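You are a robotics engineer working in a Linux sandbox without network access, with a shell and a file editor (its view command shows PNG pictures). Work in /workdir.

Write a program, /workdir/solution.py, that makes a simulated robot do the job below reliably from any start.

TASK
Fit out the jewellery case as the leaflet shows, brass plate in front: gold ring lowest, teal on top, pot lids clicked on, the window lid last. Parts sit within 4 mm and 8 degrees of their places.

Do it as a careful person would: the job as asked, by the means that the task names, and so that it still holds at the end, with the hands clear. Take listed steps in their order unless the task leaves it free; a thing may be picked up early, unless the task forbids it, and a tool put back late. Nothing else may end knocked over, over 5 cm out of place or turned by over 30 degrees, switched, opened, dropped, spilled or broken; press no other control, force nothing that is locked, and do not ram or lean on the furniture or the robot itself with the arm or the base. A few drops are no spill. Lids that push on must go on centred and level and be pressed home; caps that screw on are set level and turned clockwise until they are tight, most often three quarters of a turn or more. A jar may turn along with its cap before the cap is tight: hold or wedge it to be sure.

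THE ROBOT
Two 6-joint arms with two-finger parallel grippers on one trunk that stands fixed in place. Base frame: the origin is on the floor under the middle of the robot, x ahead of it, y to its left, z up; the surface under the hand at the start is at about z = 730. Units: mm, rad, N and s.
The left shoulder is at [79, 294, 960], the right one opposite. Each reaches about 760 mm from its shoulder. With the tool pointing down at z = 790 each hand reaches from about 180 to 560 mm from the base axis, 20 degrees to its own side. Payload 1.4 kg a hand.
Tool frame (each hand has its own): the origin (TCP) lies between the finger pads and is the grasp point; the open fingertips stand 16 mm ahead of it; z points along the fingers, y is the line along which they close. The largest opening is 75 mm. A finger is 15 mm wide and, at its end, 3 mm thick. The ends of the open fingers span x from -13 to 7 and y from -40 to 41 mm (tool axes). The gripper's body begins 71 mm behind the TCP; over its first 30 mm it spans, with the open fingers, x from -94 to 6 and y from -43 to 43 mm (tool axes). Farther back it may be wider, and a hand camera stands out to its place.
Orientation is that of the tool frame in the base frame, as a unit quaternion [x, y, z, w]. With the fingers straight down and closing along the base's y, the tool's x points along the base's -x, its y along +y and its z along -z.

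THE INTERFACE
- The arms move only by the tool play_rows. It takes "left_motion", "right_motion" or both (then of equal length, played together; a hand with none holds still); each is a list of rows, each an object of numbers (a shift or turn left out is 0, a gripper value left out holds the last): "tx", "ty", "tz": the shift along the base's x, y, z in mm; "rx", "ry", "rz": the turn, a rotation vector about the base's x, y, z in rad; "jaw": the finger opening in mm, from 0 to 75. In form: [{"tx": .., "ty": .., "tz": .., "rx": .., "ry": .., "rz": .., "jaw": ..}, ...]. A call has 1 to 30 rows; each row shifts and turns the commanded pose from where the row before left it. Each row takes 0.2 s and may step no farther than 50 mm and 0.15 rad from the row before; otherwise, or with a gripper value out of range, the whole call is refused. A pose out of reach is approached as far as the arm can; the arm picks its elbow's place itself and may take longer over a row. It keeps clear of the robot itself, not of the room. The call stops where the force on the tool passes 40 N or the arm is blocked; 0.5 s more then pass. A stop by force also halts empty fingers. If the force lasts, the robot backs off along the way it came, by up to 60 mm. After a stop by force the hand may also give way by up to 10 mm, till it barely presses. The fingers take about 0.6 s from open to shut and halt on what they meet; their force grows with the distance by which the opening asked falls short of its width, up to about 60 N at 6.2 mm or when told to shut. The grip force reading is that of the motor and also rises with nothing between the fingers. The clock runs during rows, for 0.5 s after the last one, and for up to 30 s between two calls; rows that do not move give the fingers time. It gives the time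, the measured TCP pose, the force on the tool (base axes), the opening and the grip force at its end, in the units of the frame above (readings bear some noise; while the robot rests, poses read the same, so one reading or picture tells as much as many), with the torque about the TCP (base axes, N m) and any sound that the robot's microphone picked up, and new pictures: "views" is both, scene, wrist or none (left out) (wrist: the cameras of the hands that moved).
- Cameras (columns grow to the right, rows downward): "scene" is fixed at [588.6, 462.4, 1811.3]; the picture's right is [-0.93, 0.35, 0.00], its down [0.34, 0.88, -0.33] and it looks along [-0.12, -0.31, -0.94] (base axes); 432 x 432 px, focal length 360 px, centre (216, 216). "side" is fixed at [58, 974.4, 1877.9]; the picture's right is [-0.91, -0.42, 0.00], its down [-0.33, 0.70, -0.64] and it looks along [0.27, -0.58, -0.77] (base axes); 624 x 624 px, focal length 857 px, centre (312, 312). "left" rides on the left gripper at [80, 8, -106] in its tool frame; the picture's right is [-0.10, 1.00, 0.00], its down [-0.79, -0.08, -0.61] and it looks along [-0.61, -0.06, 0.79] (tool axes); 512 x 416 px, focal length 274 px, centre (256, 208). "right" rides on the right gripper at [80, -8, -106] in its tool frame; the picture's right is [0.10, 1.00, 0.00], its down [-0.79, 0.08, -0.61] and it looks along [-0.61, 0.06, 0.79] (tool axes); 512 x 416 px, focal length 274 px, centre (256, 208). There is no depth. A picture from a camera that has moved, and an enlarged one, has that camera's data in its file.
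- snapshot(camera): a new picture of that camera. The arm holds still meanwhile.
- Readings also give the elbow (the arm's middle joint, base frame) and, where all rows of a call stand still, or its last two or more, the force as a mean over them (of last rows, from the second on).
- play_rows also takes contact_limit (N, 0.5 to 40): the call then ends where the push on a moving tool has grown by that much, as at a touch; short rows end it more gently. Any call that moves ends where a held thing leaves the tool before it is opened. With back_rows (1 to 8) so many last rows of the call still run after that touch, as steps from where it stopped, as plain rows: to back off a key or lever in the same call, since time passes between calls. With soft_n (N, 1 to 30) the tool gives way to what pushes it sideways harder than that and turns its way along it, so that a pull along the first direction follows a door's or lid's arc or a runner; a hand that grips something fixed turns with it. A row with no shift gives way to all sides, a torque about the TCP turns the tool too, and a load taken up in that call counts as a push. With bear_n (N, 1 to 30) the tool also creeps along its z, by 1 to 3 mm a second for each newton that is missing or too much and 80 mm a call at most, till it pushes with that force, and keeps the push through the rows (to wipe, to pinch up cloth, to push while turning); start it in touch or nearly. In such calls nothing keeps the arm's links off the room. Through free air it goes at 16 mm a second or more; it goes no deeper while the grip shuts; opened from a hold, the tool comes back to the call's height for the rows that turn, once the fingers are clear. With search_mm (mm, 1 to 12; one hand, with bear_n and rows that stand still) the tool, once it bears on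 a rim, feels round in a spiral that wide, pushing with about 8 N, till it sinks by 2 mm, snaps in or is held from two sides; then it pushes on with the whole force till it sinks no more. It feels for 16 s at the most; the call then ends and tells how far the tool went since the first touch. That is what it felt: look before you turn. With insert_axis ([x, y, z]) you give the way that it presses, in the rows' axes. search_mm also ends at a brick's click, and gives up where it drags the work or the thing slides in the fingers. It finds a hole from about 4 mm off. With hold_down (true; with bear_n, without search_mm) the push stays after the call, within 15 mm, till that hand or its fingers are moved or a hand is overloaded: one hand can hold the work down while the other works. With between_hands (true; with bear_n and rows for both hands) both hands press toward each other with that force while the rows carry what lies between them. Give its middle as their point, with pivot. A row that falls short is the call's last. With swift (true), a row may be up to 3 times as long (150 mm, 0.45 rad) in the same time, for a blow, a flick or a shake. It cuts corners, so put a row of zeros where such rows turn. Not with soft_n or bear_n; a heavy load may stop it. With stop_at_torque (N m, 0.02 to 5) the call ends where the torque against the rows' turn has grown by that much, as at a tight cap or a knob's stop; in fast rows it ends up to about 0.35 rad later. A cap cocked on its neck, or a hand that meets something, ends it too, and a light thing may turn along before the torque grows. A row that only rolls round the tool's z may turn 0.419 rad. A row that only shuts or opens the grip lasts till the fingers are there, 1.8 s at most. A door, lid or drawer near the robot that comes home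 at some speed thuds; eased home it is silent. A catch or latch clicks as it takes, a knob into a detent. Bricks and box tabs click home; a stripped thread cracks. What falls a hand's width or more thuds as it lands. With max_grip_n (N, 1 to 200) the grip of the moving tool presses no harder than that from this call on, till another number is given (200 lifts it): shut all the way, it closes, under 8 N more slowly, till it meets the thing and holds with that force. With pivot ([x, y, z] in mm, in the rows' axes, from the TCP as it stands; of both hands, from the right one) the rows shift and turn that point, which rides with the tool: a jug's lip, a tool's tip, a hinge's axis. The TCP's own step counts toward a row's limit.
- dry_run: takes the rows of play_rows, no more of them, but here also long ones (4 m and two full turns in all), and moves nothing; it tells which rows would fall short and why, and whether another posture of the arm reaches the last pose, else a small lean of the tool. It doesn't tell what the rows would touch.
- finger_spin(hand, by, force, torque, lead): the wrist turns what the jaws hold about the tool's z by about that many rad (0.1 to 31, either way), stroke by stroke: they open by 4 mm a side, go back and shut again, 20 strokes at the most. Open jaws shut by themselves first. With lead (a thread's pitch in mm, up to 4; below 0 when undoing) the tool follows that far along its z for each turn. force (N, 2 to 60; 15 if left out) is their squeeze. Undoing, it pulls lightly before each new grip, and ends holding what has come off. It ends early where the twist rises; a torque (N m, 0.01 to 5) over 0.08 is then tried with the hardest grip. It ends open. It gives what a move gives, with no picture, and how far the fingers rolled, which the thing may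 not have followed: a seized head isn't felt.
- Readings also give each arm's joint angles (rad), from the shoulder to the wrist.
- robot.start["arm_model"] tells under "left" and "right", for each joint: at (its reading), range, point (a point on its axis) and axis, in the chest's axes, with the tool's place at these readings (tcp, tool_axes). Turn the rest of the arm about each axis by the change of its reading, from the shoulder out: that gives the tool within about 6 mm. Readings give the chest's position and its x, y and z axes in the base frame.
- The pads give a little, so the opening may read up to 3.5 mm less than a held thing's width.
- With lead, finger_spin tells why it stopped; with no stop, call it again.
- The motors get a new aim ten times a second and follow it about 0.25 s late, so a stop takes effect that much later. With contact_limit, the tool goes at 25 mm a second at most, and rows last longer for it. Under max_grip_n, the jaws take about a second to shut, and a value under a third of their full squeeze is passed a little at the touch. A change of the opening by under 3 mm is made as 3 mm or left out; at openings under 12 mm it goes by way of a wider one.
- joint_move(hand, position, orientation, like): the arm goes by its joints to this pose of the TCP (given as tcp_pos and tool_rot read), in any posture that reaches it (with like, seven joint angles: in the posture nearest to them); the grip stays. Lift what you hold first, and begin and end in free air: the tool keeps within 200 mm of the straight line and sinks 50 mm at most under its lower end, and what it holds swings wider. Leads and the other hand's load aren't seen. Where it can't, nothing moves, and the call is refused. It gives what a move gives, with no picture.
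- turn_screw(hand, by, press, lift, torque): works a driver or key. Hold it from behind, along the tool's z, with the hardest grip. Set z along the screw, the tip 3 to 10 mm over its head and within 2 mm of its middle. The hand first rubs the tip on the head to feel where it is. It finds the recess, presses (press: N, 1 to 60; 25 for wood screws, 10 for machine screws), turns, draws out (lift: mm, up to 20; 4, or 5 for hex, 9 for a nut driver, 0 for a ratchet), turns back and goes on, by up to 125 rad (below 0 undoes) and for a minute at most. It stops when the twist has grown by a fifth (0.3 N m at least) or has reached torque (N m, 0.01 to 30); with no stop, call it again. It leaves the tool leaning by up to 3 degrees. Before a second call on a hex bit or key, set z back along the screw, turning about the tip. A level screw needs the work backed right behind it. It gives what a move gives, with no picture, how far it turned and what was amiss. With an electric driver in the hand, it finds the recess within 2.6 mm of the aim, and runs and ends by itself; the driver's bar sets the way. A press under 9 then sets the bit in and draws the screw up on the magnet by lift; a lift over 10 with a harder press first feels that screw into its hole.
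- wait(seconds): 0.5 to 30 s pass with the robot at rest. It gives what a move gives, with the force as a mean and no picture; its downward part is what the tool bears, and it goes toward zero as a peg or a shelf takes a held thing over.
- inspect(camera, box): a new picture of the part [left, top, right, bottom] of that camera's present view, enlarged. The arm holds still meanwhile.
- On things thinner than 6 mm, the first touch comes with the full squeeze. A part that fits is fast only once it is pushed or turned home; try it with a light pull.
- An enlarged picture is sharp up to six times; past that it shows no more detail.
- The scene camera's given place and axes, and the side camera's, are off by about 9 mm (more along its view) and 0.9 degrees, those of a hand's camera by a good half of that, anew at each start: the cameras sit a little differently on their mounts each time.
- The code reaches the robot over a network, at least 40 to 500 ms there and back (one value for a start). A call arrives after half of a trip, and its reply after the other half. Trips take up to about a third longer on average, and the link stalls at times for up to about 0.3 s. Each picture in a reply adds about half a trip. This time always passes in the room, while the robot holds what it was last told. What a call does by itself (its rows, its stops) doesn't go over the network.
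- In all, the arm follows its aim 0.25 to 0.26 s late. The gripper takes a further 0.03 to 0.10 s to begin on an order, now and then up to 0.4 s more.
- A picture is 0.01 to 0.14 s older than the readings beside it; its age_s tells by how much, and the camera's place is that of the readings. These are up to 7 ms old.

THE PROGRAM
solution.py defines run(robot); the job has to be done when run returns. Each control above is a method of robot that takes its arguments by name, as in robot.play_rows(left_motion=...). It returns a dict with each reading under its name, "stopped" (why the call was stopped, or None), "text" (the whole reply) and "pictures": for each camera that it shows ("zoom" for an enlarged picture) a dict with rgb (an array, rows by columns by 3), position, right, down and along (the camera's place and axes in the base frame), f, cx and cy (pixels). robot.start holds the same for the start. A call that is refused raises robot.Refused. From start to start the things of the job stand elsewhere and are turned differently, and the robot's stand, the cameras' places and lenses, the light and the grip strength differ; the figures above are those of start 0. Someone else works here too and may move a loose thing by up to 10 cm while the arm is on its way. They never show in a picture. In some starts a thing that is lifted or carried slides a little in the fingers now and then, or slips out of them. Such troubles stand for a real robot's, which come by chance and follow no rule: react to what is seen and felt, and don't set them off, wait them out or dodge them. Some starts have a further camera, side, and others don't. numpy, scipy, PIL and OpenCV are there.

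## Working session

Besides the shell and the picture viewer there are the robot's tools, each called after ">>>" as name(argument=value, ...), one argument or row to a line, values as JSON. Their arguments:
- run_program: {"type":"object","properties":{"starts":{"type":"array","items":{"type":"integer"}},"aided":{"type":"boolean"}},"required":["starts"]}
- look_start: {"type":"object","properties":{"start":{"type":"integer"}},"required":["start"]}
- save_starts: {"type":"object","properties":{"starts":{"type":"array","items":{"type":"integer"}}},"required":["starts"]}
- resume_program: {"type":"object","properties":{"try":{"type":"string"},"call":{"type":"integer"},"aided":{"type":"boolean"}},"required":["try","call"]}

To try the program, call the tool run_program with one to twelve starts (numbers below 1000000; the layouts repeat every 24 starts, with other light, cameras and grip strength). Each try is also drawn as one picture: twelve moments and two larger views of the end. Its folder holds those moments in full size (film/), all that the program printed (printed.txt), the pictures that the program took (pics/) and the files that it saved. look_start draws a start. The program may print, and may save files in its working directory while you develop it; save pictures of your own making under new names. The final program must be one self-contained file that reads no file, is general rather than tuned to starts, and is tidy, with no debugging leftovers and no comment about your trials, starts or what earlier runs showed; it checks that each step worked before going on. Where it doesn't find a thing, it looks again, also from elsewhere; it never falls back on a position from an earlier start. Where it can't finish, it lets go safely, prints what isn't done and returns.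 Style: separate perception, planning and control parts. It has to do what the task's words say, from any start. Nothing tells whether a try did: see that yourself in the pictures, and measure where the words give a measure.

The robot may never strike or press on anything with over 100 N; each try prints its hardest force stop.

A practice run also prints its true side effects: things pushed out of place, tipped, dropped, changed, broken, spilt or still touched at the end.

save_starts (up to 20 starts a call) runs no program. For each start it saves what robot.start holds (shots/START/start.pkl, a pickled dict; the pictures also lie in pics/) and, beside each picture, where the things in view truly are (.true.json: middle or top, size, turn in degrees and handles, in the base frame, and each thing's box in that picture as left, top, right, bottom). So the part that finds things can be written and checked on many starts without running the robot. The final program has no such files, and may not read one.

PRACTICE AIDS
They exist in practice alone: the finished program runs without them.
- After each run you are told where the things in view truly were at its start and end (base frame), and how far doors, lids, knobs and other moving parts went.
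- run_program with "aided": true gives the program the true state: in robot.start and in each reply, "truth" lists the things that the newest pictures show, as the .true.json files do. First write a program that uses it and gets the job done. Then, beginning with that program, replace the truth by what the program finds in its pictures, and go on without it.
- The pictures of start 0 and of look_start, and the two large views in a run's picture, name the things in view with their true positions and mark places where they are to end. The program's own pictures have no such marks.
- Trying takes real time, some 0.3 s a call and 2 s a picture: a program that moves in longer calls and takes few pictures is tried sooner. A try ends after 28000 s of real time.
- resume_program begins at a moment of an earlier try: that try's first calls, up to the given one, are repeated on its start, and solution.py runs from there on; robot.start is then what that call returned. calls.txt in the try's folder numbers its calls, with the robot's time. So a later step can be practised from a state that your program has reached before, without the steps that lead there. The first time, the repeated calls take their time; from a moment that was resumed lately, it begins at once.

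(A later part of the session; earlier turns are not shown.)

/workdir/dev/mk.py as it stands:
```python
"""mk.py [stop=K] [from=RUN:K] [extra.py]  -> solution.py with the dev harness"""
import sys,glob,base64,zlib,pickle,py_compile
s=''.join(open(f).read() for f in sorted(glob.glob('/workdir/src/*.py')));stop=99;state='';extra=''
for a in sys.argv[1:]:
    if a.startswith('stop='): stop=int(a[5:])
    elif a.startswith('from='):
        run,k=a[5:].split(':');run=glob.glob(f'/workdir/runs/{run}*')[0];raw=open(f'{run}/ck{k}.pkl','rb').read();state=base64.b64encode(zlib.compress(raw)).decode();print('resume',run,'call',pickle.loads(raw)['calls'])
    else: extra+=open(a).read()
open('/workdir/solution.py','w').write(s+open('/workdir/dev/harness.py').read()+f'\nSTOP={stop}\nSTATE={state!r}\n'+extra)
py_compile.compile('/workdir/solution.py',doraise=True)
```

```bash
cd /workdir; cat src/70_job.py; cat dev/ed.py dev/ks.py
```

```text
# ============================================================================ the job

SURE = 0.42


class Job:
    """Looks, picks, places and checks, one part after the other."""

    def __init__(self, robot):
        self.hands = [Hand(robot, side) for side in ('left', 'right')]
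        self.scene = Scene(standing(400, 130, MAT))
        self.busy, self.helper = set(self.hands), None

    # ------------------------------------------------------------------ moving about

    def travel(self, hand, goal, part=None, **options):
        """Take a hand, and the part that it holds, to a tool pose; the other hand gets out of the way first."""
        for other in self.busy - {hand}:
            self.park(other)
        self.busy.add(hand)
        load = apply(inverse(hand.grasp.pose), part.shape.hull) if part else np.zeros((0, 3))
        hand.travel(route(hand, goal, self.scene, load), **options)

    def park(self, hand):
        side = np.sign(hand.kinematics.base[1])
        hand.travel(route(hand, shift([250, side * 560, 1000]) @ tool_axes(side * 0.9, 0.1), self.scene))
        self.busy.discard(hand)
        self.helper = None

    def look_from(self, hand, q, jaw=75):
        self.travel(hand, hand.kinematics.pose(q), jaw=jaw, look=True)
        return hand.view()

    def nearest_hand(self, point):
        return min(self.hands, key=lambda hand: norm(point - hand.kinematics.base))

    # ------------------------------------------------------------------ finding things

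    def sight_case(self, hand, reach, swing):
        """Add what the hand's camera sees of the empty case and of the fingers to the calibration."""
        view = hand.view()
        fingers, case = find_fingers(view, hand), find_case(view, self.scene.case, reach, swing)
        log('  sight', hand.side, round(fingers.support * 100), round(case.support * 100), case.count, difference(case.pose, self.scene.case)[:3]) #dev
        if fingers.support > 0.5:
            hand.calibration.finger_sightings.append(sighting_of(hand, view, fingers, [0.3] * 3 + [0.002] * 3))
        if case.support < 0.5 or case.count < 150:
            return False
        hand.calibration.case_sightings.append(sighting_of(hand, view, case, [0.4] * 3 + [0.0015] * 3))
        self.scene.case = calibrate([each.calibration for each in self.hands], case.pose if reach > 100 else self.scene.case)
        self.scene.table = self.scene.case.copy()
        return True

    def calibrate(self, hand, spots, reach):
        """Find the case by looking at some spots, then learn the arm's errors from views of it."""
        known = []
        for spot in spots:
            q, _ = lookout(hand, self.scene, spot + grid(span(reach / 2, reach / 2), span(reach, reach), [30]), known, MAT + 170)
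            if q is not None:
                known.append(self.look_from(hand, q))
                if self.sight_case(hand, reach + 30, 0.2):
                    break
        else:
            raise Trouble('the case was not found')
        for count, q in enumerate(calibration_tour(hand, self.scene, 6)):
            self.look_from(hand, q, jaw=(55, 35, 75)[count % 3])
            self.sight_case(hand, 30 if count < 2 else 15, 0.1 * (count < 2))
        if len(hand.calibration.case_sightings) < 4:
            raise Trouble(f'the {hand.side} camera did not see the case often enough')

    def scan(self, hand, spots, views, enough, most):
        """Take further views of some spots for as long as they add enough."""
        for _ in range(most):
            q, gain = lookout(hand, self.scene, spots, views)
            log('  scan', hand.side, round(gain * 100)) #dev
            if gain < enough:
                break
            views.append(self.look_from(hand, q, jaw=0))

    def scan_table(self, hand, views, enough):
        spots = apply(self.table_area[0], grid(*(span(half, 45) for half in self.table_area[1]), [15]))
        mine = [self.nearest_hand(spot) is hand and not self.scene.within_case(shift(spot)) for spot in spots]
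        self.scan(hand, spots[mine], views, enough, 5)

    @property
    def table_area(self):
        return self.scene.table @ shift([-40, -30, 0]), (230, 450)

    def survey(self):
        """Calibrate both arms and find every part."""
        scene, views = self.scene, []
        for hand in self.hands:
            if hand is self.hands[0]:
                self.calibrate(hand, [np.array([500, y, MAT]) for y in (130, 130, 280, 0, -150)], 150)
            else:
                self.calibrate(hand, [scene.case[:3, 3]] * 3, 40)
            self.scan_table(hand, views, 0.05)
        model = Scene(scene.case)
        model.add_rack(np.eye(4))
        rack = model.loaded_rack()
        large, small = [rack, scene.parts[-1]], scene.parts[3:-1]
        for swing in (0.1, 0.5, np.pi):
            large = find_parts(views, scene, large, self.table_area, swing)
            if rack.pose is not None and scene.rack is None:
                scene.add_rack(rack.pose)
            small = find_parts(views, scene, small, self.table_area)
            if not large + small:
                keep('survey', views, scene.bodies()) #dev
                return order_by_reach(self.hands, scene)
            for hand in self.hands[::-1]:
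                self.scan_table(hand, views, 0.008)
        raise Trouble('not found: ' + ', '.join(part.name for part in large + small))

    def search(self, hand, part):
        """Find a part that is not where it was: first round there, then all over the table."""
        scene, last = self.scene, part.pose
        area, views = (standing(*last[:2, 3], MAT, np.arctan2(last[1, 0], last[0, 0])), (120, 120)), [hand.view()]
        spots = apply(area[0], grid(span(120, 40), span(120, 40), [15]))
        for _ in range(3):
            self.scan(hand, spots, views, 0.01, 1)
            if not find_parts(views, scene, [part], area):
                return
        for each in self.hands:
            self.scan_table(each, views, 0.03)
            if not find_parts(views, scene, [part], self.table_area):
                return
        part.pose = last
        raise Trouble(f'the {part.name} was not found again')

    def spot(self, view, part, reach, swing=0.2):
        """Look for a loose part near where it was last seen; tells whether it is there."""
        if part.racked:
            score, fit = locate(view, self.scene.loaded_rack(), self.scene.rack.pose, reach, [], swing / 3)
            log('  rack', round(score * 100), fit.count, difference(fit.pose, self.scene.rack.pose) * [1, 1, 1, 57, 57, 57]) #dev
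            if score > SURE:
                self.scene.move_rack(fit.pose)
            return score > SURE
        score, fit = locate(view, part, part.pose, reach, self.scene.bodies(but=part), swing)
        log('  spot', part.name, round(score * 100), fit.count, difference(fit.pose, part.pose) * [1, 1, 1, 57, 57, 57]) #dev
        if score > SURE:
            part.pose = nearest_twin(part.kind, fit.pose, part.pose)
        return score > SURE

    def spot_neighbours(self, view, part, offset):
        """Bring the things near a part up to date, which were thought to be off by about the same offset."""
        for other in self.scene.parts:
            if other is not part and not other.inside and other.kind.radius < 50 and norm(other.pose[:2, 3] - part.pose[:2, 3]) < 200:
                if view.sees(apply(shift(offset) @ other.pose, other.shape.core)).mean() > 0.8:
                    self.spot(view, other, 8 + norm(offset))

    def sure_case(self, views, others, but, reach):
        fit = fit_case(views, self.scene, others, but, reach)
        log('  case', round(fit.support * 100), fit.count, difference(fit.pose, self.scene.case) * [1, 1, 1, 1e3, 1e3, 1e3]) #dev
        if fit.support < 0.35 or fit.count < 40:
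            keep('lost case', views, [Body(CASE, fit.pose)]) #dev
            raise Trouble('the case is not where it was')
        return fit.pose

    def call_helper(self, hand, part):
        """Have the other hand's camera watch the held part, if it can get there."""
        helper = next(other for other in self.hands if other is not hand)
        q = watch_post(helper, hand, self.scene, part, shift(Z * part.kind.gates[0]) @ nearest_twin(part.kind, destination(self.scene, part), part.pose))
        log('  helper', None if q is None else (helper.kinematics.pose(q) @ helper.calibration.mount)[:3, 3] - part.pose[:3, 3]) #dev
        if q is not None:
            self.busy.add(helper)
            helper.travel(route(helper, helper.kinematics.pose(q), self.scene), jaw=75)
            self.helper = helper

    def watch_load(self, hand, views, part, slide):
        """Bring the grip up to date; tells how far the part has slid in it."""
        guess = hand.pose @ inverse(hand.grasp.pose)
        score, fit = fit_load(views, part, hand.pose, guess, self.scene.bodies(but=part), slide)
        step = difference(inverse(hand.pose) @ fit.pose, inverse(hand.grasp.pose))
        log('  load', round(score * 100), fit.count, step * [1, 1, 1, 1e3, 1e3, 1e3], 'gap', hand.gap) #dev
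        part.pose = fit.pose if score > 0.3 else guess
        hand.grasp = hand.grasp._replace(pose=inverse(part.pose) @ hand.pose)
        return max(norm(step[:3]), 40 * norm(step[3:]))

    def watch(self, hand, part, slide=3):
        """Look at the held part and at the place where it is going."""
        scene, part.pose = self.scene, hand.pose @ inverse(hand.grasp.pose)
        views = [hand.view(), hand.closeup(apply(hand.pose, [12, 0, 22]))] if part.kind.radius < 50 else [hand.view()]
        scene.move_case(self.sure_case(views, [part.body], part, 12 if slide > 3 else 3))
        if self.helper:
            view = self.helper.closeup(apply(part.pose, 10 * Z), 2 * part.kind.radius + 110)
            view.hands.append(hand.body)
            view.move(scene.case @ inverse(self.sure_case([view], [part.body], part, 12)))
            view.hands[1] = hand.body
            views.append(view)
        slid = self.watch_load(hand, views, part, slide)
        for other in part.onto:
            fit = refine(views[1:], other.shape, other.pose, belief([0.7, 0.7, 0.4, 0.01, 0.01, 0.02]), scene.bodies(but=other), reaches=(6, 4, 3))
            log('  onto', round(fit.support * 100), fit.count, difference(fit.pose, other.pose) * [1, 1, 1, 1e3, 1e3, 1e3]) #dev
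            other.pose = fit.pose
        keep('watch ' + part.name, views, scene.bodies()) #dev
        return slid

    # ------------------------------------------------------------------ taking and placing

    def approach(self, part, aside):
        """Bring the best hand over a part and make sure where that is; gives the move to be made."""
        for _ in range(6):
            move = plan_move(self.hands, self.scene, part, aside=aside)
            if not move:
                return None
            log(' plan', part.name, describe(move, part, self.scene)) #dev
            hand, before = move.hand, part.pose
            self.travel(hand, hover_over(part.pose @ move.start @ move.grasp.pose), jaw=75, look=True)
            if part.inside:
                self.examine(hand, part)
            elif self.spot(hand.view(), part, 22):
                self.spot_neighbours(hand.view(), part, part.pose[:3, 3] - before[:3, 3])
                keep('hover ' + part.name, [hand.view()], self.scene.bodies()) #dev
            else:
                keep('gone ' + part.name, [hand.view()], self.scene.bodies()) #dev
                self.search(hand, part)
                continue
            step = difference(part.pose, before)
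            if norm(step[:3]) < 5 and norm(step[3:]) < 0.07:
                return move
        raise Trouble(f'the {part.name} does not stay in one place')

    def pick(self, part, move):
        """Come down on a part, grip it and lift it."""
        hand, width = move.hand, move.grasp.width
        tool = part.pose @ move.start @ move.grasp.pose
        rise = apply(part.pose, part.shape.hull)[:, 2].max() + 4 - apply(tool, Gripper.TIP * Z)[2]
        hand.go(straight(hand.pose, shift(Z * rise) @ tool), speed=14, jaw=move.opening)
        if not part.inside:
            view = hand.view() if part.kind.radius > 50 else hand.closeup(apply(tool, 10 * Z))
            found = self.spot(view, part, 4, 0.05)
            keep('pick ' + part.name, [view], [part.body]) #dev
            if not found:
                raise Trouble(f'the {part.name} is not under the hand')
        tool = part.pose @ move.start @ move.grasp.pose
        leeway = np.clip((move.opening - width) / 8, 0.6, 1.3)
        tolerance = [leeway, leeway, 1.5, 0.015, 0.015, 0.015]
        hand.trim(shift(Z * rise) @ tool, Gripper.TIP * Z, tolerance)
        if hand.sink(tool, Gripper.TIP * Z[None], tolerance, 6) > 3.5:
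            raise Trouble(f'the fingers did not get down beside the {part.name}')
        hand.set_jaw(0, max_grip_n=part.kind.squeeze)
        log('  gap', hand.gap, 'of', width, hand.reply[hand.side + '_gripper_force']) #dev
        if not width - 4.8 < hand.gap < width + 2.5:
            raise Trouble(f'the fingers did not close on the {part.name}')
        hand.grasp, part.inside, part.racked = move.grasp, False, False
        hand.relax()
        hand.go(straight(hand.pose, hover_over(tool, apply(inverse(move.grasp.pose), part.shape.hull))), speed=12, free=False)

    def let_go(self, hand):
        """Open just enough and draw the hand up."""
        hand.relax()
        hand.set_jaw(release_opening(hand.grasp.width if hand.grasp else hand.gap))
        hand.grasp = None
        hand.go(straight(hand.pose, hover_over(shift(Z * 10) @ hand.pose)), speed=12, free=False)

    def carry(self, part, move, aside):
        """Bring a held part over the end of its move; if it has slid on the way, the move is planned anew."""
        hand = move.hand
        for _ in range(4):
            release = move.release if move.halt else destination(self.scene, part) @ move.release
            load = apply(inverse(hand.grasp.pose), part.shape.hull)
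            self.travel(hand, hover_over(release @ hand.grasp.pose, load), part, look=True)
            if hand.gap < hand.grasp.width - 4.8:
                raise Trouble(f'the {part.name} has left the fingers')
            part.pose = hand.pose @ inverse(hand.grasp.pose)
            if part.kind.watched and not move.halt:
                self.call_helper(hand, part)
            slid = self.watch_load(hand, [hand.view()], part, 8) if move.halt else self.watch(hand, part, 8)
            if slid < 4:
                break
            move = plan_move(self.hands, self.scene, part, hand, aside) or move
            log(' replan', part.name, describe(move, part, self.scene)) #dev
        return move

    def put_down(self, part, move):
        """Set a held part down at a halt."""
        hand = move.hand
        tool = move.release @ hand.grasp.pose
        hand.go(straight(hand.pose, shift(Z * 12) @ tool), speed=14)
        hand.sink(shift(-12 * Z) @ tool, np.zeros((1, 3)), [1.5, 1.5, 1, 0.02, 0.02, 0.03], 3)
        pose = hand.pose @ inverse(hand.grasp.pose)
        self.let_go(hand)
        part.pose = pose if tilt_of(pose) > 0.7 else standing(*pose[:2, 3], lowest(part.shape, pose), yaw_of(pose))

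    def tool_over(self, hand, part, release, height, bias=np.zeros(3)):
        """The tool pose that has the held part at a height over its release pose; the bias is a shift along, across and about z."""
        goal = nearest_twin(part.kind, destination(self.scene, part) @ release, part.pose)
        axes = frame(self.scene.case[:3, :3], goal[:3, 3]) @ turn(Z * yaw_of(part.place))
        return axes @ standing(*bias[:2], height, bias[2]) @ inverse(axes) @ goal @ hand.grasp.pose

    def line_up(self, hand, part, tool):
        point = inverse(hand.grasp.pose)[:3, 3]
        log('  line up', hand.miss(tool, point) * [1, 1, 1, 1e3, 1e3, 1e3]) #dev
        if norm(hand.miss(tool, point)[:3]) > 4:
            hand.go(straight(hand.pose, tool), speed=8, free=False)
        hand.trim(tool, point, part.kind.tolerance)

    def insert(self, part, move):
        """Lower a held part to its place, lining it up afresh above everything that it could catch on."""
        hand, kind = move.hand, part.kind
        gates = [gate - lowest(part.shape, move.release) for gate in kind.gates]
        self.line_up(hand, part, self.tool_over(hand, part, move.release, gates[0] + 1))
        for gate, below in itertools.pairwise([*gates, -1]):
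            for bias in PECKS * kind.play * [1.5, 1.5, 1.5 * (not kind.round)]:
                self.watch(hand, part)
                self.line_up(hand, part, self.tool_over(hand, part, move.release, gate, bias))
                foot = apply(inverse(hand.grasp.pose), grid(*zip(*part.shape.bounds()))[::2])
                if hand.sink(self.tool_over(hand, part, move.release, below, bias), foot, kind.tolerance) < 3.5:
                    break
                self.watch(hand, part)
                self.line_up(hand, part, self.tool_over(hand, part, move.release, gate + 2))
            else:
                raise Trouble(f'the {part.name} does not go in')
        self.watch(hand, part)
        log('  seated', difference(part.pose, nearest_twin(kind, destination(self.scene, part) @ move.release, part.pose)) * [1, 1, 1, 1e3, 1e3, 1e3]) #dev
        if kind is POT_LID:
            hand.press(part.pose[:3, 3], -Z * 20)
            log('  pressed', hand.pose[2, 3] - (part.pose @ hand.grasp.pose)[2, 3], hand.force) #dev
        pose = hand.pose @ inverse(hand.grasp.pose)
        self.let_go(hand)
        part.pose, part.inside = nearest_twin(kind, destination(self.scene, part), pose), True

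    def examine(self, hand, part):
        """Look where a part has come to rest in the case; gives the step from there to its place."""
        hand.set_jaw(75, look=True)
        views = [hand.view(), hand.closeup(apply(part.pose, 15 * Z))]
        self.scene.move_case(self.sure_case(views, [part.body], part, 6))
        score, fit = locate(views[1], part, part.pose, 6, self.scene.bodies(but=part), 0.1)
        part.pose = fit.pose
        goal = nearest_twin(part.kind, self.scene.case @ part.place, part.pose)
        log(' examine', part.name, round(score * 100), fit.count, difference(part.pose, goal) * [1, 1, 1, 57, 57, 57]) #dev
        keep('examine ' + part.name, views, self.scene.bodies()) #dev

    def move_part(self, part, aside=False):
        """Make one move with a part: to its place or to a halt."""
        move = self.approach(part, aside)
        if not move:
            blocker = None if aside else find_blocker(self.hands, self.scene, part)
            if not blocker:
                raise Trouble(f'no arm can take the {part.name}')
            return self.move_part(blocker, aside=True)
        self.pick(part, move)
        move = self.carry(part, move, aside)
        if move.halt:
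            return self.put_down(part, move)
        self.insert(part, move)
        self.examine(move.hand, part)

    def fit_in(self, part):
        for _ in range(8):
            if part.inside:
                return
            self.move_part(part)

    def do(self):
        if self.scene.rack is None: #dev
            self.survey()
        for part in self.scene.parts:
            checkpoint(self, part) #dev
            self.fit_in(part)
        for hand in list(self.busy):
            self.park(hand)


PECKS = np.array([[0, 0, 0], [0, 0, 0], [1, 0, 0], [-1, 0, 0], [0, 1, 0], [0, -1, 0], [0, 0, 1], [0, 0, -1]])
def edit(p,*pairs):
    p='/workdir/'+p;s=open(p).read()
    for a,b in pairs:
        if isinstance(a,tuple):
            i=s.index(a[0]);j=s.index(a[1],i) if a[1] else len(s);s=s[:i]+b+s[j:]
        else:
            assert a in s,(p,a);s=s.replace(a,b)
    open(p,'w').write(s)
"""ks.py RUN call...  -> tmp/m.png montage of kept overlays"""
import sys,glob,cv2,numpy as np,os
run=glob.glob('/workdir/runs/'+sys.argv[1]+'*')[0];tiles=[]
for c in sys.argv[2:]:
    sel=None
    if ':' in c: c,sel=c.split(':')
    im=cv2.imread(f'{run}/k/{int(c):04d}.jpg');t=[im[y:y+416,x:x+512] for y in range(0,im.shape[0],416) for x in range(0,im.shape[1],512)]
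    tiles+=t if sel is None else [t[int(sel)]]
cols=min(3,len(tiles)) if len(tiles)!=4 else 2
while len(tiles)%cols: tiles.append(tiles[0]*0)
cv2.imwrite('/workdir/tmp/m.png',np.vstack([np.hstack(tiles[i:i+cols]) for i in range(0,len(tiles),cols)]))
```

```bash
cd /workdir; python dev/mk.py stop=3 from=017_start9:0; ls runs/017_start9 | head -30; tail -30 runs/017_start9/out.txt; ls start0/pics
```

```text
resume /workdir/runs/017_start9 call 28
calls.txt
ck0.pkl
film
film.png
k
kept.pkl
out.txt
pics
printed.txt
solution.py
177|   case 72 1446 [-0.2  1.0  0.4  1.5  3.2  2.8]
177|   line up 32.0 [-1.3  0.3 -5.1 38.4  8.8 -6.3]
183|    trim 5 [-1.7  0.7 -4.9  5.2  6.3  0.2]
185|   load 50 191 [ -0.2  -0.1   0.5   4.0 -46.6  -5.7] gap 4.7
185|   case 71 1449 [ 0.3 -0.5 -0.2 -0.3 -2.0 -1.6]
185|   line up 30.5 [ -1.4   0.2  -6.0  51.7   1.5 -10.6]
191|    trim 5 [-1.3  0.3 -5.3 -5.3  0.1 -1.4]
192|    sink 1 5 [ 0.2 -0.4 -8.7 -2.0  5.4 -8.9] [ 1.2 -1.6  9.1]
194|   load 60 191 [ -2.5  -0.0  -0.7   0.2 -55.8  -0.4] gap 4.7
194|   case 69 1485 [ 0.1  0.1  0.5 -0.1  0.9 -0.8]
194|   line up 32.0 [-1.0  2.6 -4.3 48.5  5.5 -4.6]
200|    trim 5 [-1.0  0.9 -4.4 -5.0  6.4  0.6]
200| Traceback (most recent call last):
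  File "solution.py", line 1891, in run
    try: experiment(job) if 'experiment' in globals() else job.finish() if hasattr(job,'finish') else job.do()
                                                                                                      ~~~~~~^^
  File "solution.py", line 1819, in do
    self.fit_in(part)
    ~~~~~~~~~~~^^^^^^
  File "solution.py", line 1812, in fit_in
    self.move_part(part)
    ~~~~~~~~~~~~~~^^^^^^
  File "solution.py", line 1805, in move_part
    self.insert(part, move)
    ~~~~~~~~~~~^^^^^^^^^^^^
  File "solution.py", line 1774, in insert
    raise Trouble(f'the {part.name} does not go in')
<run_path>.Trouble: the long divider does not go in

200| END sim 361 real 868 cpu 107
000_left.json
000_left.png
000_right.json
000_right.png
000_scene.json
000_scene.png
000_side.json
000_side.png
```

View /workdir/start0/pics/000_side.png

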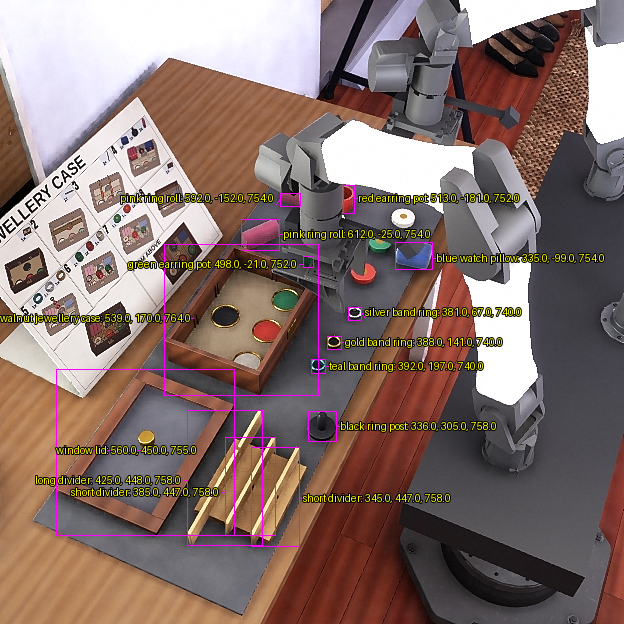

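>>> resume_program(
  try="017_start9",
  call=28,
)

```text
start 9: the program ran to its end; ended at 472 s after 247 calls; force stops 0; side effects: none; picture: runs/018_start9/film.png
truly, at the start (base frame, mm): walnut jewellery case middle [394.0, 130.0, 764.0], turned -90.0 degrees; long divider middle [285.0, 410.0, 758.0], turned -90.0 degrees; short divider middle [245.0, 410.0, 758.0], turned -90.0 degrees; short divider middle [205.0, 410.0, 758.0], turned -90.0 degrees; pink ring roll middle [531.0, -310.0, 752.0], turned 55.0 degrees; pink ring roll middle [531.0, -243.0, 752.0], turned -81.0 degrees; pink ring roll middle [450.0, -160.0, 754.0], turned -85.0 degrees; blue watch pillow middle [440.0, -291.0, 754.0], turned 50.0 degrees; black ring post middle [209.0, 252.0, 758.0], turned 171.0 degrees; gold band ring middle [235.0, 90.0, 740.0], turned -90.0 degrees; silver band ring middle [235.0, 30.0, 740.0], turned -90.0 degrees; teal band ring middle [235.0, 150.0, 740.0], turned -90.0 degrees; white earring pot middle [363.0, -135.0, 752.0], turned 21.0 degrees; red earring pot middle [350.0, -230.0, 752.0], turned -90.0 degrees; green earring pot middle [350.0, -60.0, 752.0], turned -90.0 degrees; window lid middle [420.0, 410.0, 755.0], turned -90.0 degrees
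truly, at the end (base frame, mm): walnut jewellery case middle [394.0, 130.0, 764.0], turned -90.0 degrees; long divider middle [395.0, 130.0, 759.0], turned 90.0 degrees; short divider middle [395.0, 92.0, 759.0], turned -180.0 degrees; short divider middle [207.0, 410.0, 758.0], turned -90.0 degrees; pink ring roll middle [531.0, -310.0, 752.0], turned 55.0 degrees; pink ring roll middle [531.0, -243.0, 752.0], turned -81.0 degrees; pink ring roll middle [450.0, -160.0, 754.0], turned -85.0 degrees; blue watch pillow middle [440.0, -291.0, 754.0], turned 50.0 degrees; black ring post middle [209.0, 252.0, 758.0], turned 171.0 degrees; gold band ring middle [235.0, 90.0, 740.0], turned -90.0 degrees; silver band ring middle [235.0, 30.0, 740.0], turned -90.0 degrees; teal band ring middle [235.0, 150.0, 740.0], turned -90.0 degrees; white earring pot middle [363.0, -135.0, 752.0], turned 21.0 degrees; red earring pot middle [350.0, -230.0, 752.0], turned -90.0 degrees; green earring pot middle [350.0, -60.0, 752.0], turned -90.0 degrees; window lid middle [420.0, 410.0, 755.0], turned -90.0 degrees
move_part(part)
    ~~~~~~~~~~~~~~^^^^^^
  File "solution.py", line 1900, in move_part
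    self.pick(part, move)
    ~~~~~~~~~^^^^^^^^^^^^
  File "solution.py", line 1792, in pick
    raise Trouble(f'the {part.name} is not under the hand')
<run_path>.Trouble: the short divider is not under the hand
```

```bash
cd /workdir; cut -c1-130 runs/018_start9/out.txt | head -150
```

```text
28| === 0 long divider  sim 0 real 181 cpu 0
28|  plan long divider L w5 o25 s0/0 h0 t0 c0.2
30|   rack 60 690 [-3.5  1.5 -1.4  0.5  0.5  0.8]
32|   rack 76 752 [ 0.3 -0.3  0.4 -0.0 -0.3  0.1]
32|    trim 0 [ 0.6 -0.7  0.4  0.0 -5.4  5.8]
33|    sink 14.4 lag 0.3 [-0.2 -0.5 -0.3 -2.1  3.2 -1.0] [ 1.2 -0.9  2.8]
34|    sink 9.6 lag -0.2 [ 0.0  0.2  0.2  4.0 -3.8 -9.9] [ 0.7  0.0  3.0]
35|    sink 4.8 lag 1.0 [-0.8  0.2 -1.0  3.4  3.8 -2.3] [ 0.7  0.2  3.3]
36|    sink 0.0 lag -0.9 [-0.1  0.1  0.9  2.2  3.6  6.6] [ 1.5 -0.5  3.8]
37|   gap 4.3 of 5 56.1
41|   helper [-247.1 -180.8  139.8]
42|   case 83 775 [-1.7 -0.1 -0.7 -3.6  4.6 -2.9]
43|   case 61 757 [ 1.8 -0.3  0.6  0.8 -0.4  0.5]
43|   load 65 419 [-4.9  0.1 -1.9 -0.2 -1.9  4.9] gap 4.3
43|  replan long divider L w5 o25 s1/0 h0 t0 c0.1
45|   helper [-246.8 -181.6  140.6]
46|   case 84 759 [ 1.7  0.0  0.1 -1.9 -2.9  0.2]
47|   case 63 763 [ 0.3 -0.7  0.6  2.0  1.3 -1.7]
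47|   load 62 435 [ 1.3  0.0 -0.0 -0.1 -0.6 -0.5] gap 4.3
47|   line up [  2.1  -1.5 -14.6   1.3  -7.2  -0.8]
53|    trim 4 [ 0.3  0.3  0.3  1.5  8.4  0.0]
54|   case 84 775 [-0.6 -0.6 -0.2 -0.7 -0.6  1.0]
55|   case 60 813 [ 1.7 -0.2  1.4  2.4  1.2 -4.4]
55|   load 67 438 [-0.7  0.0  0.1  0.7 -1.3 -0.5] gap 4.3
55|   line up [-0.5  0.5 -0.8  2.1  7.1  0.5]
60|    trim 4 [  0.6   0.9   0.8   4.1  10.2   1.7]
61|    sink 17.7 lag -0.1 [ 1.8 -0.4  0.9 -6.3  3.4  3.7] [-0.3  0.2  2.0]
62|    sink 14.2 lag -0.1 [ 0.8  0.3  0.4  2.4  0.7 -0.7] [-1.1  0.1  3.2]
63|    sink 10.6 lag 1.5 [-0.7  0.3 -0.8  6.1  5.4  2.6] [-1.8 -0.4  2.9]
64|    sink 7.1 lag -0.3 [-0.7  0.1  0.7  3.6  1.4 -1.9] [-1.2  0.5  3.2]
65|    sink 3.5 lag -0.2 [ 0.6 -0.6  0.4  1.8 -7.5  1.3] [-2.7  0.1  2.4]
66|    sink 0.0 lag 3.4 [-1.3  0.6 -2.6  6.4  0.0  2.1] [-0.5 -1.4  3.3]
67|   case 82 792 [ 0.1  0.5  0.2  0.8 -2.2  0.2]
68|   case 62 746 [ 2.5 -0.7  1.3  1.1  5.6 -5.7]
68|   load 64 429 [ 0.1  0.1  0.3 -2.7  0.7 -1.6] gap 4.3
68|   line up [-1.4  0.9 -2.2  6.6  0.5  0.8]
73|    trim 4 [-0.3 -0.1  1.8  7.1  0.8  0.2]
74|    sink 27.3 lag 1.9 [ 0.8 -0.2 -1.0  7.3 -6.0  2.2] [-1.4 -0.3  4.2]
75|    sink 23.4 lag 5.5 [ 0.7 -0.2 -4.6  7.5 -5.4  1.6] [-3.0  1.3  5.2]
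76|   case 81 788 [ 0.1 -0.2 -0.2 -0.7 -1.3  0.9]
77|   case 62 708 [ 2.8 -0.7  1.4  1.3  7.2 -7.0]
77|   load 67 424 [ 0.0 -0.0  0.1  1.4 -0.9  1.3] gap 4.3
77|   line up [ 0.8 -0.2  6.8  7.7 -8.1  3.9]
83|    trim 4 [ 0.3  0.8  0.7 -6.0 -3.1  3.6]
84|   case 82 806 [-0.9 -0.2 -0.0  1.4  1.8 -2.6]
85|   case 61 739 [ 4.0 -0.7  1.1 -0.5  6.0 -4.5]
85|   load 65 425 [ 0.0 -0.0 -0.1  0.8 -0.9 -0.7] gap 4.3
85|   line up [-0.5  0.6 -1.4 -3.6 -2.1  0.3]
90|    trim 4 [ 0.0 -0.1 -0.7 -7.8 -5.3  0.7]
91|    sink 29.9 lag 1.3 [ -0.9   0.7  -0.1 -10.7  -1.0  -3.1] [-4.2  3.3  1.3]
92|    sink 26.2 lag 1.5 [ -0.2   0.3  -0.8  -6.0 -11.0  -2.7] [-5.4  2.6  2.0]
93|    sink 22.5 lag 0.7 [  0.1   0.1   0.3  -8.7 -15.4  -2.2] [-5.6  3.4  0.9]
94|    sink 18.7 lag 3.3 [ -0.6   0.2  -2.4  -8.0 -14.3  -1.9] [-4.5  1.7  1.6]
95|   case 80 788 [ 0.6  0.0 -0.2 -2.1 -1.2  2.9]
96|   case 63 649 [ 3.3 -1.4  0.7 -0.4  8.8 -7.3]
96|   load 69 418 [ 0.1  0.0  0.0 -1.3  1.5 -0.2] gap 4.3
96|   line up [ -0.1   0.4  13.8 -11.5 -14.1   0.8]
102|    trim 4 [ 1.1  0.2 -0.2  3.5  5.0  0.9]
103|   case 81 810 [ 0.1 -0.0  0.3  0.9 -0.6 -0.6]
104|   case 63 749 [ 3.5 -1.3  0.3 -1.6  9.2 -7.1]
104|   load 65 431 [-0.1  0.0 -0.1 -0.8 -1.1 -0.4] gap 4.3
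104|   line up [ 1.2  0.9 -1.9  5.4  5.1 -0.2]
109|    trim 4 [ 0.4  0.2  0.8  4.9 13.3 -0.0]
110|    sink 28.6 lag -1.1 [ 0.0 -0.2  1.3  1.5 11.8 -0.0] [-2.7  1.2  3.0]
111|    sink 25.0 lag 2.1 [-0.2 -0.2 -2.0  1.4 13.0 -0.1] [-0.6 -0.3  3.8]
112|    sink 21.5 lag -2.5 [ 0.4 -0.0  2.6 -0.6  5.3 -0.0] [-1.6  0.8  3.1]
113|    sink 17.9 lag 0.7 [ 0.3  0.0 -0.6 -0.5  5.4 -0.0] [-2.0  1.6  2.9]
114|    sink 14.3 lag 1.2 [ 0.2  0.1 -1.0 -1.4  3.9 -0.0] [ 0.5  0.1  2.2]
115|    sink 10.7 lag -1.6 [ 0.3  0.1  2.0 -3.5 -0.1 -0.0] [-2.1  1.0  2.4]
116|    sink 7.2 lag 1.2 [ 0.5  0.3 -0.8 -2.8 -1.2 -0.0] [-1.4  0.4  3.1]
117|    sink 3.6 lag 1.5 [ 0.3  0.2 -1.0 -4.3 -1.7 -0.0] [-0.5  0.2  2.9]
118|    sink 0.0 lag 1.7 [-0.6  0.2 -1.4 -3.3  3.8 -0.0] [ 0.8 -0.8  4.1]
119|   case 77 741 [-0.1  0.3 -0.1  1.5 -4.1  1.4]
120|   case 63 699 [ 3.7 -1.6  0.1 -3.6 13.7 -6.7]
120|   load 77 379 [ 0.1 -0.1  0.4  0.4  0.6  0.9] gap 4.3
120|   seated [ 0.6  0.2  0.0  2.4  0.7 -2.3]
125|   case 71 1332 [-0.3 -0.2  0.0  3.7 13.1 -2.6]
125|  examine long divider 82 193 [ 0.4  1.2  1.0  0.7 -0.3 -0.0]
125| === 1 short divider  sim 268 real 504 cpu 14
125|  plan short divider L w5 o25 s0/0 h0 t0 c0.1
128|   rack 63 588 [ 0.3  6.6  0.7  0.4 -0.0 -0.1]
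128|  plan short divider L w5 o25 s1/0 h0 t0 c0.1
129|   rack 56 543 [-0.6  0.6 -0.3 -0.0 -0.0 -0.1]
131|   rack 57 605 [-0.1  0.9 -0.0 -0.1  0.2  0.1]
134|    trim 3 [-0.5  0.3  0.2 -8.4 12.3 -0.2]
135|    sink 14.6 lag -1.1 [ 2.3  2.5  1.1  2.6 -7.1 -1.4] [-0.6  0.0  2.6]
136|    sink 9.7 lag -0.4 [ 0.1 -0.0  0.4 -5.7 -2.6 -0.3] [-0.5 -0.1  2.7]
137|    sink 4.9 lag 1.0 [-1.2 -1.1 -1.0 -5.2  1.8 -2.1] [ 0.9 -0.7  2.7]
138|    sink 0.0 lag 1.8 [-2.6 -1.7 -1.8 -7.3 11.2  0.2] [ 0.6 -0.6  3.3]
139|   gap 3.9 of 5 55.8
142|   helper [  24.4 -287.1  160.6]
143|   case 78 1057 [-1.1  0.7 -0.2 -1.5 -5.3  0.2]
144|   case 61 931 [ 2.2 -0.1  0.5  3.8 -0.1  4.0]
144|   load 68 371 [ 5.6  0.2  0.9  0.5 -2.4  2.8] gap 3.9
144|  replan short divider L w5 o25 s1/0 h0 t0 c0.0
146|   helper [  25.2 -287.9  159.8]
147|   case 78 1053 [ 0.5  0.9  0.0  1.4  0.7  3.9]
148|   case 60 959 [ 1.5 -0.7  0.8  3.3 -1.2  1.7]
148|   load 67 374 [-1.2  0.1 -0.3 -4.2 -3.4 -0.0] gap 3.9
148|   line up [ -0.8   1.1 -16.0  -4.1   3.9   1.1]
154|    trim 4 [ 1.8 -1.7  2.6  8.0 -9.1  2.6]
155|   case 76 1108 [ 1.0 -0.9  0.1 -4.9 -3.4 -0.8]
156|   case 60 919 [ 2.8 -0.2  2.0  9.0 -2.0 -2.1]
156|   load 65 365 [ 0.8 -0.0 -0.0  4.0  2.4  0.0] gap 3.9
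156|   line up [  3.4  -2.2   1.9   7.1 -14.9   1.9]
159|    trim 2 [ 0.4 -0.2 -1.0 -5.7 -1.8 -0.0]
160|    sink 19.2 lag 0.6 [ 0.1 -0.2 -0.0 -8.9 -8.0 -0.0] [-6.6  4.0  0.7]
161|    sink 15.3 lag 4.3 [ -0.2   0.1  -3.4 -10.7 -11.3   0.2] [-9.4  5.1  1.7]
162|   case 76 1092 [-1.4 -0.1 -0.4  2.6  3.1 -2.6]
163|   case 60 915 [ 5.6 -0.2  3.3  7.1 -7.4 -1.0]
163|   load 66 369 [-0.1 -0.0  0.2 -0.7  0.4 -0.9] gap 3.9
163|   line up [-1.6 -0.1  4.9 -8.8 -8.5 -3.2]
167|    trim 3 [-0.2 -0.3 -0.2  2.1  5.4  0.7]
168|   case 75 1081 [ 1.2 -0.6  0.1 -1.4 -4.6  2.0]
169|   case 59 915 [ 5.3  0.2  3.9  8.7 -3.9 -3.9]
169|   load 67 370 [ 0.3  0.0  0.0 -1.0 -0.8  0.2] gap 3.9
169|   line up [ 1.1 -0.8 -2.0 -0.4  1.6  2.9]
174|    trim 4 [-0.3 -0.1  0.5  3.5 10.2  1.0]
175|    sink 17.9 lag 1.5 [ 1.1 -0.7 -0.8  2.9  9.0 -0.9] [ 7.7 -4.4 -1.0]
176|    sink 14.3 lag 1.3 [ 0.3 -0.1 -0.4  3.3 11.5 -6.5] [ 0.2 -0.6  3.4]
177|    sink 10.8 lag 1.4 [ 0.2  0.2 -0.7  4.1  9.5 -4.9] [ 0.2 -0.1  2.6]
178|    sink 7.2 lag -3.0 [ 1.6 -0.6  3.0 -1.1 -0.8 -2.6] [-2.5  0.9  1.3]
179|    sink 3.6 lag 0.5 [ 0.4  0.1 -0.2  3.8  3.2  3.6] [-0.7  0.0  3.2]
180|    sink 0.0 lag 1.5 [ 0.5  0.6 -1.4  1.6  1.3 -7.7] [-1.6  2.2  2.4]
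181|   case 73 1079 [-0.4  0.5 -0.1  2.4  1.5  0.8]
182|   case 58 902 [ 7.9 -0.8  5.5  6.4 -9.6 -7.9]
182|   load 69 369 [-0.2  0.0  0.4 -1.7  2.0 -0.8] gap 3.9
182|   line up [-0.1  1.0 -1.3  2.3  0.8 -7.7]
187|    trim 4 [-0.4  0.4 -0.6  2.6  2.7  0.7]
188|    sink 29.8 lag 2.1 [-0.3  0.9 -1.7  4.1  4.6 -5.8] [ 6.2 -3.1 -1.8]
189|    sink 26.1 lag 3.3 [ 0.1  0.6 -2.6  6.4  9.2 -4.5] [ 7.0 -3.4 -1.5]
190|   case 71 1078 [ 0.3  0.0  0.3  2.2 -2.2  0.5]
191|   case 59 914 [ 8.9 -1.4  6.0  3.7 -8.4 -9.6]
191|   load 68 366 [-0.0  0.0 -0.4 -0.5  0.9  0.4] gap 3.9
191|   line up [ 0.3  0.6  6.1  8.1  6.1 -3.5]
197|    trim 4 [  0.4   0.6  -0.3  -4.6 -15.2  -6.6]
198|   case 73 1071 [-0.6  0.0 -0.3 -1.2  3.1  0.1]
199|   case 58 916 [ 10.2  -1.6   6.9   5.0 -13.0 -10.7]
199|   load 70 368 [ 0.0 -0.0  0.3  0.4  2.8 -0.1] gap 3.9
199|   line up [ -0.0   0.7  -2.3  -5.3 -14.9  -6.6]
204|    trim 4 [ -0.0   0.3   0.7  -7.1 -19.2   0.5]
205|    sink 28.7 lag 4.0 [ -0.2   0.4  -2.3  -8.4 -21.9   0.5] [-8.0  3.9  0.6]
206|   case 71 1081 [ 0.6 -0.1 -0.2 -1.5 -1.1 -2.0]
207|   case 57 881 [ 10.2  -1.7   7.6   5.6 -13.9  -8.9]
207|   load 71 368 [-0.1  0.0  0.0  0.1  1.6 -0.2] gap 3.9
207|   line up [  0.2   0.3   3.8  -9.9 -24.5  -1.8]
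212|    trim 4 [ -0.5   0.4  -1.4  -9.7 -21.0  -1.8]
213|   case 73 1097 [ 0.4 -0.1 -0.2  0.4 -1.0  2.4]
214|   case 58 904 [ 10.3  -1.8   8.1   5.9 -12.3 -12.8]
214|   load 69 372 [ 0.1 -0.0 -0.2  1.2 -0.8 -0.4] gap 3.9
```

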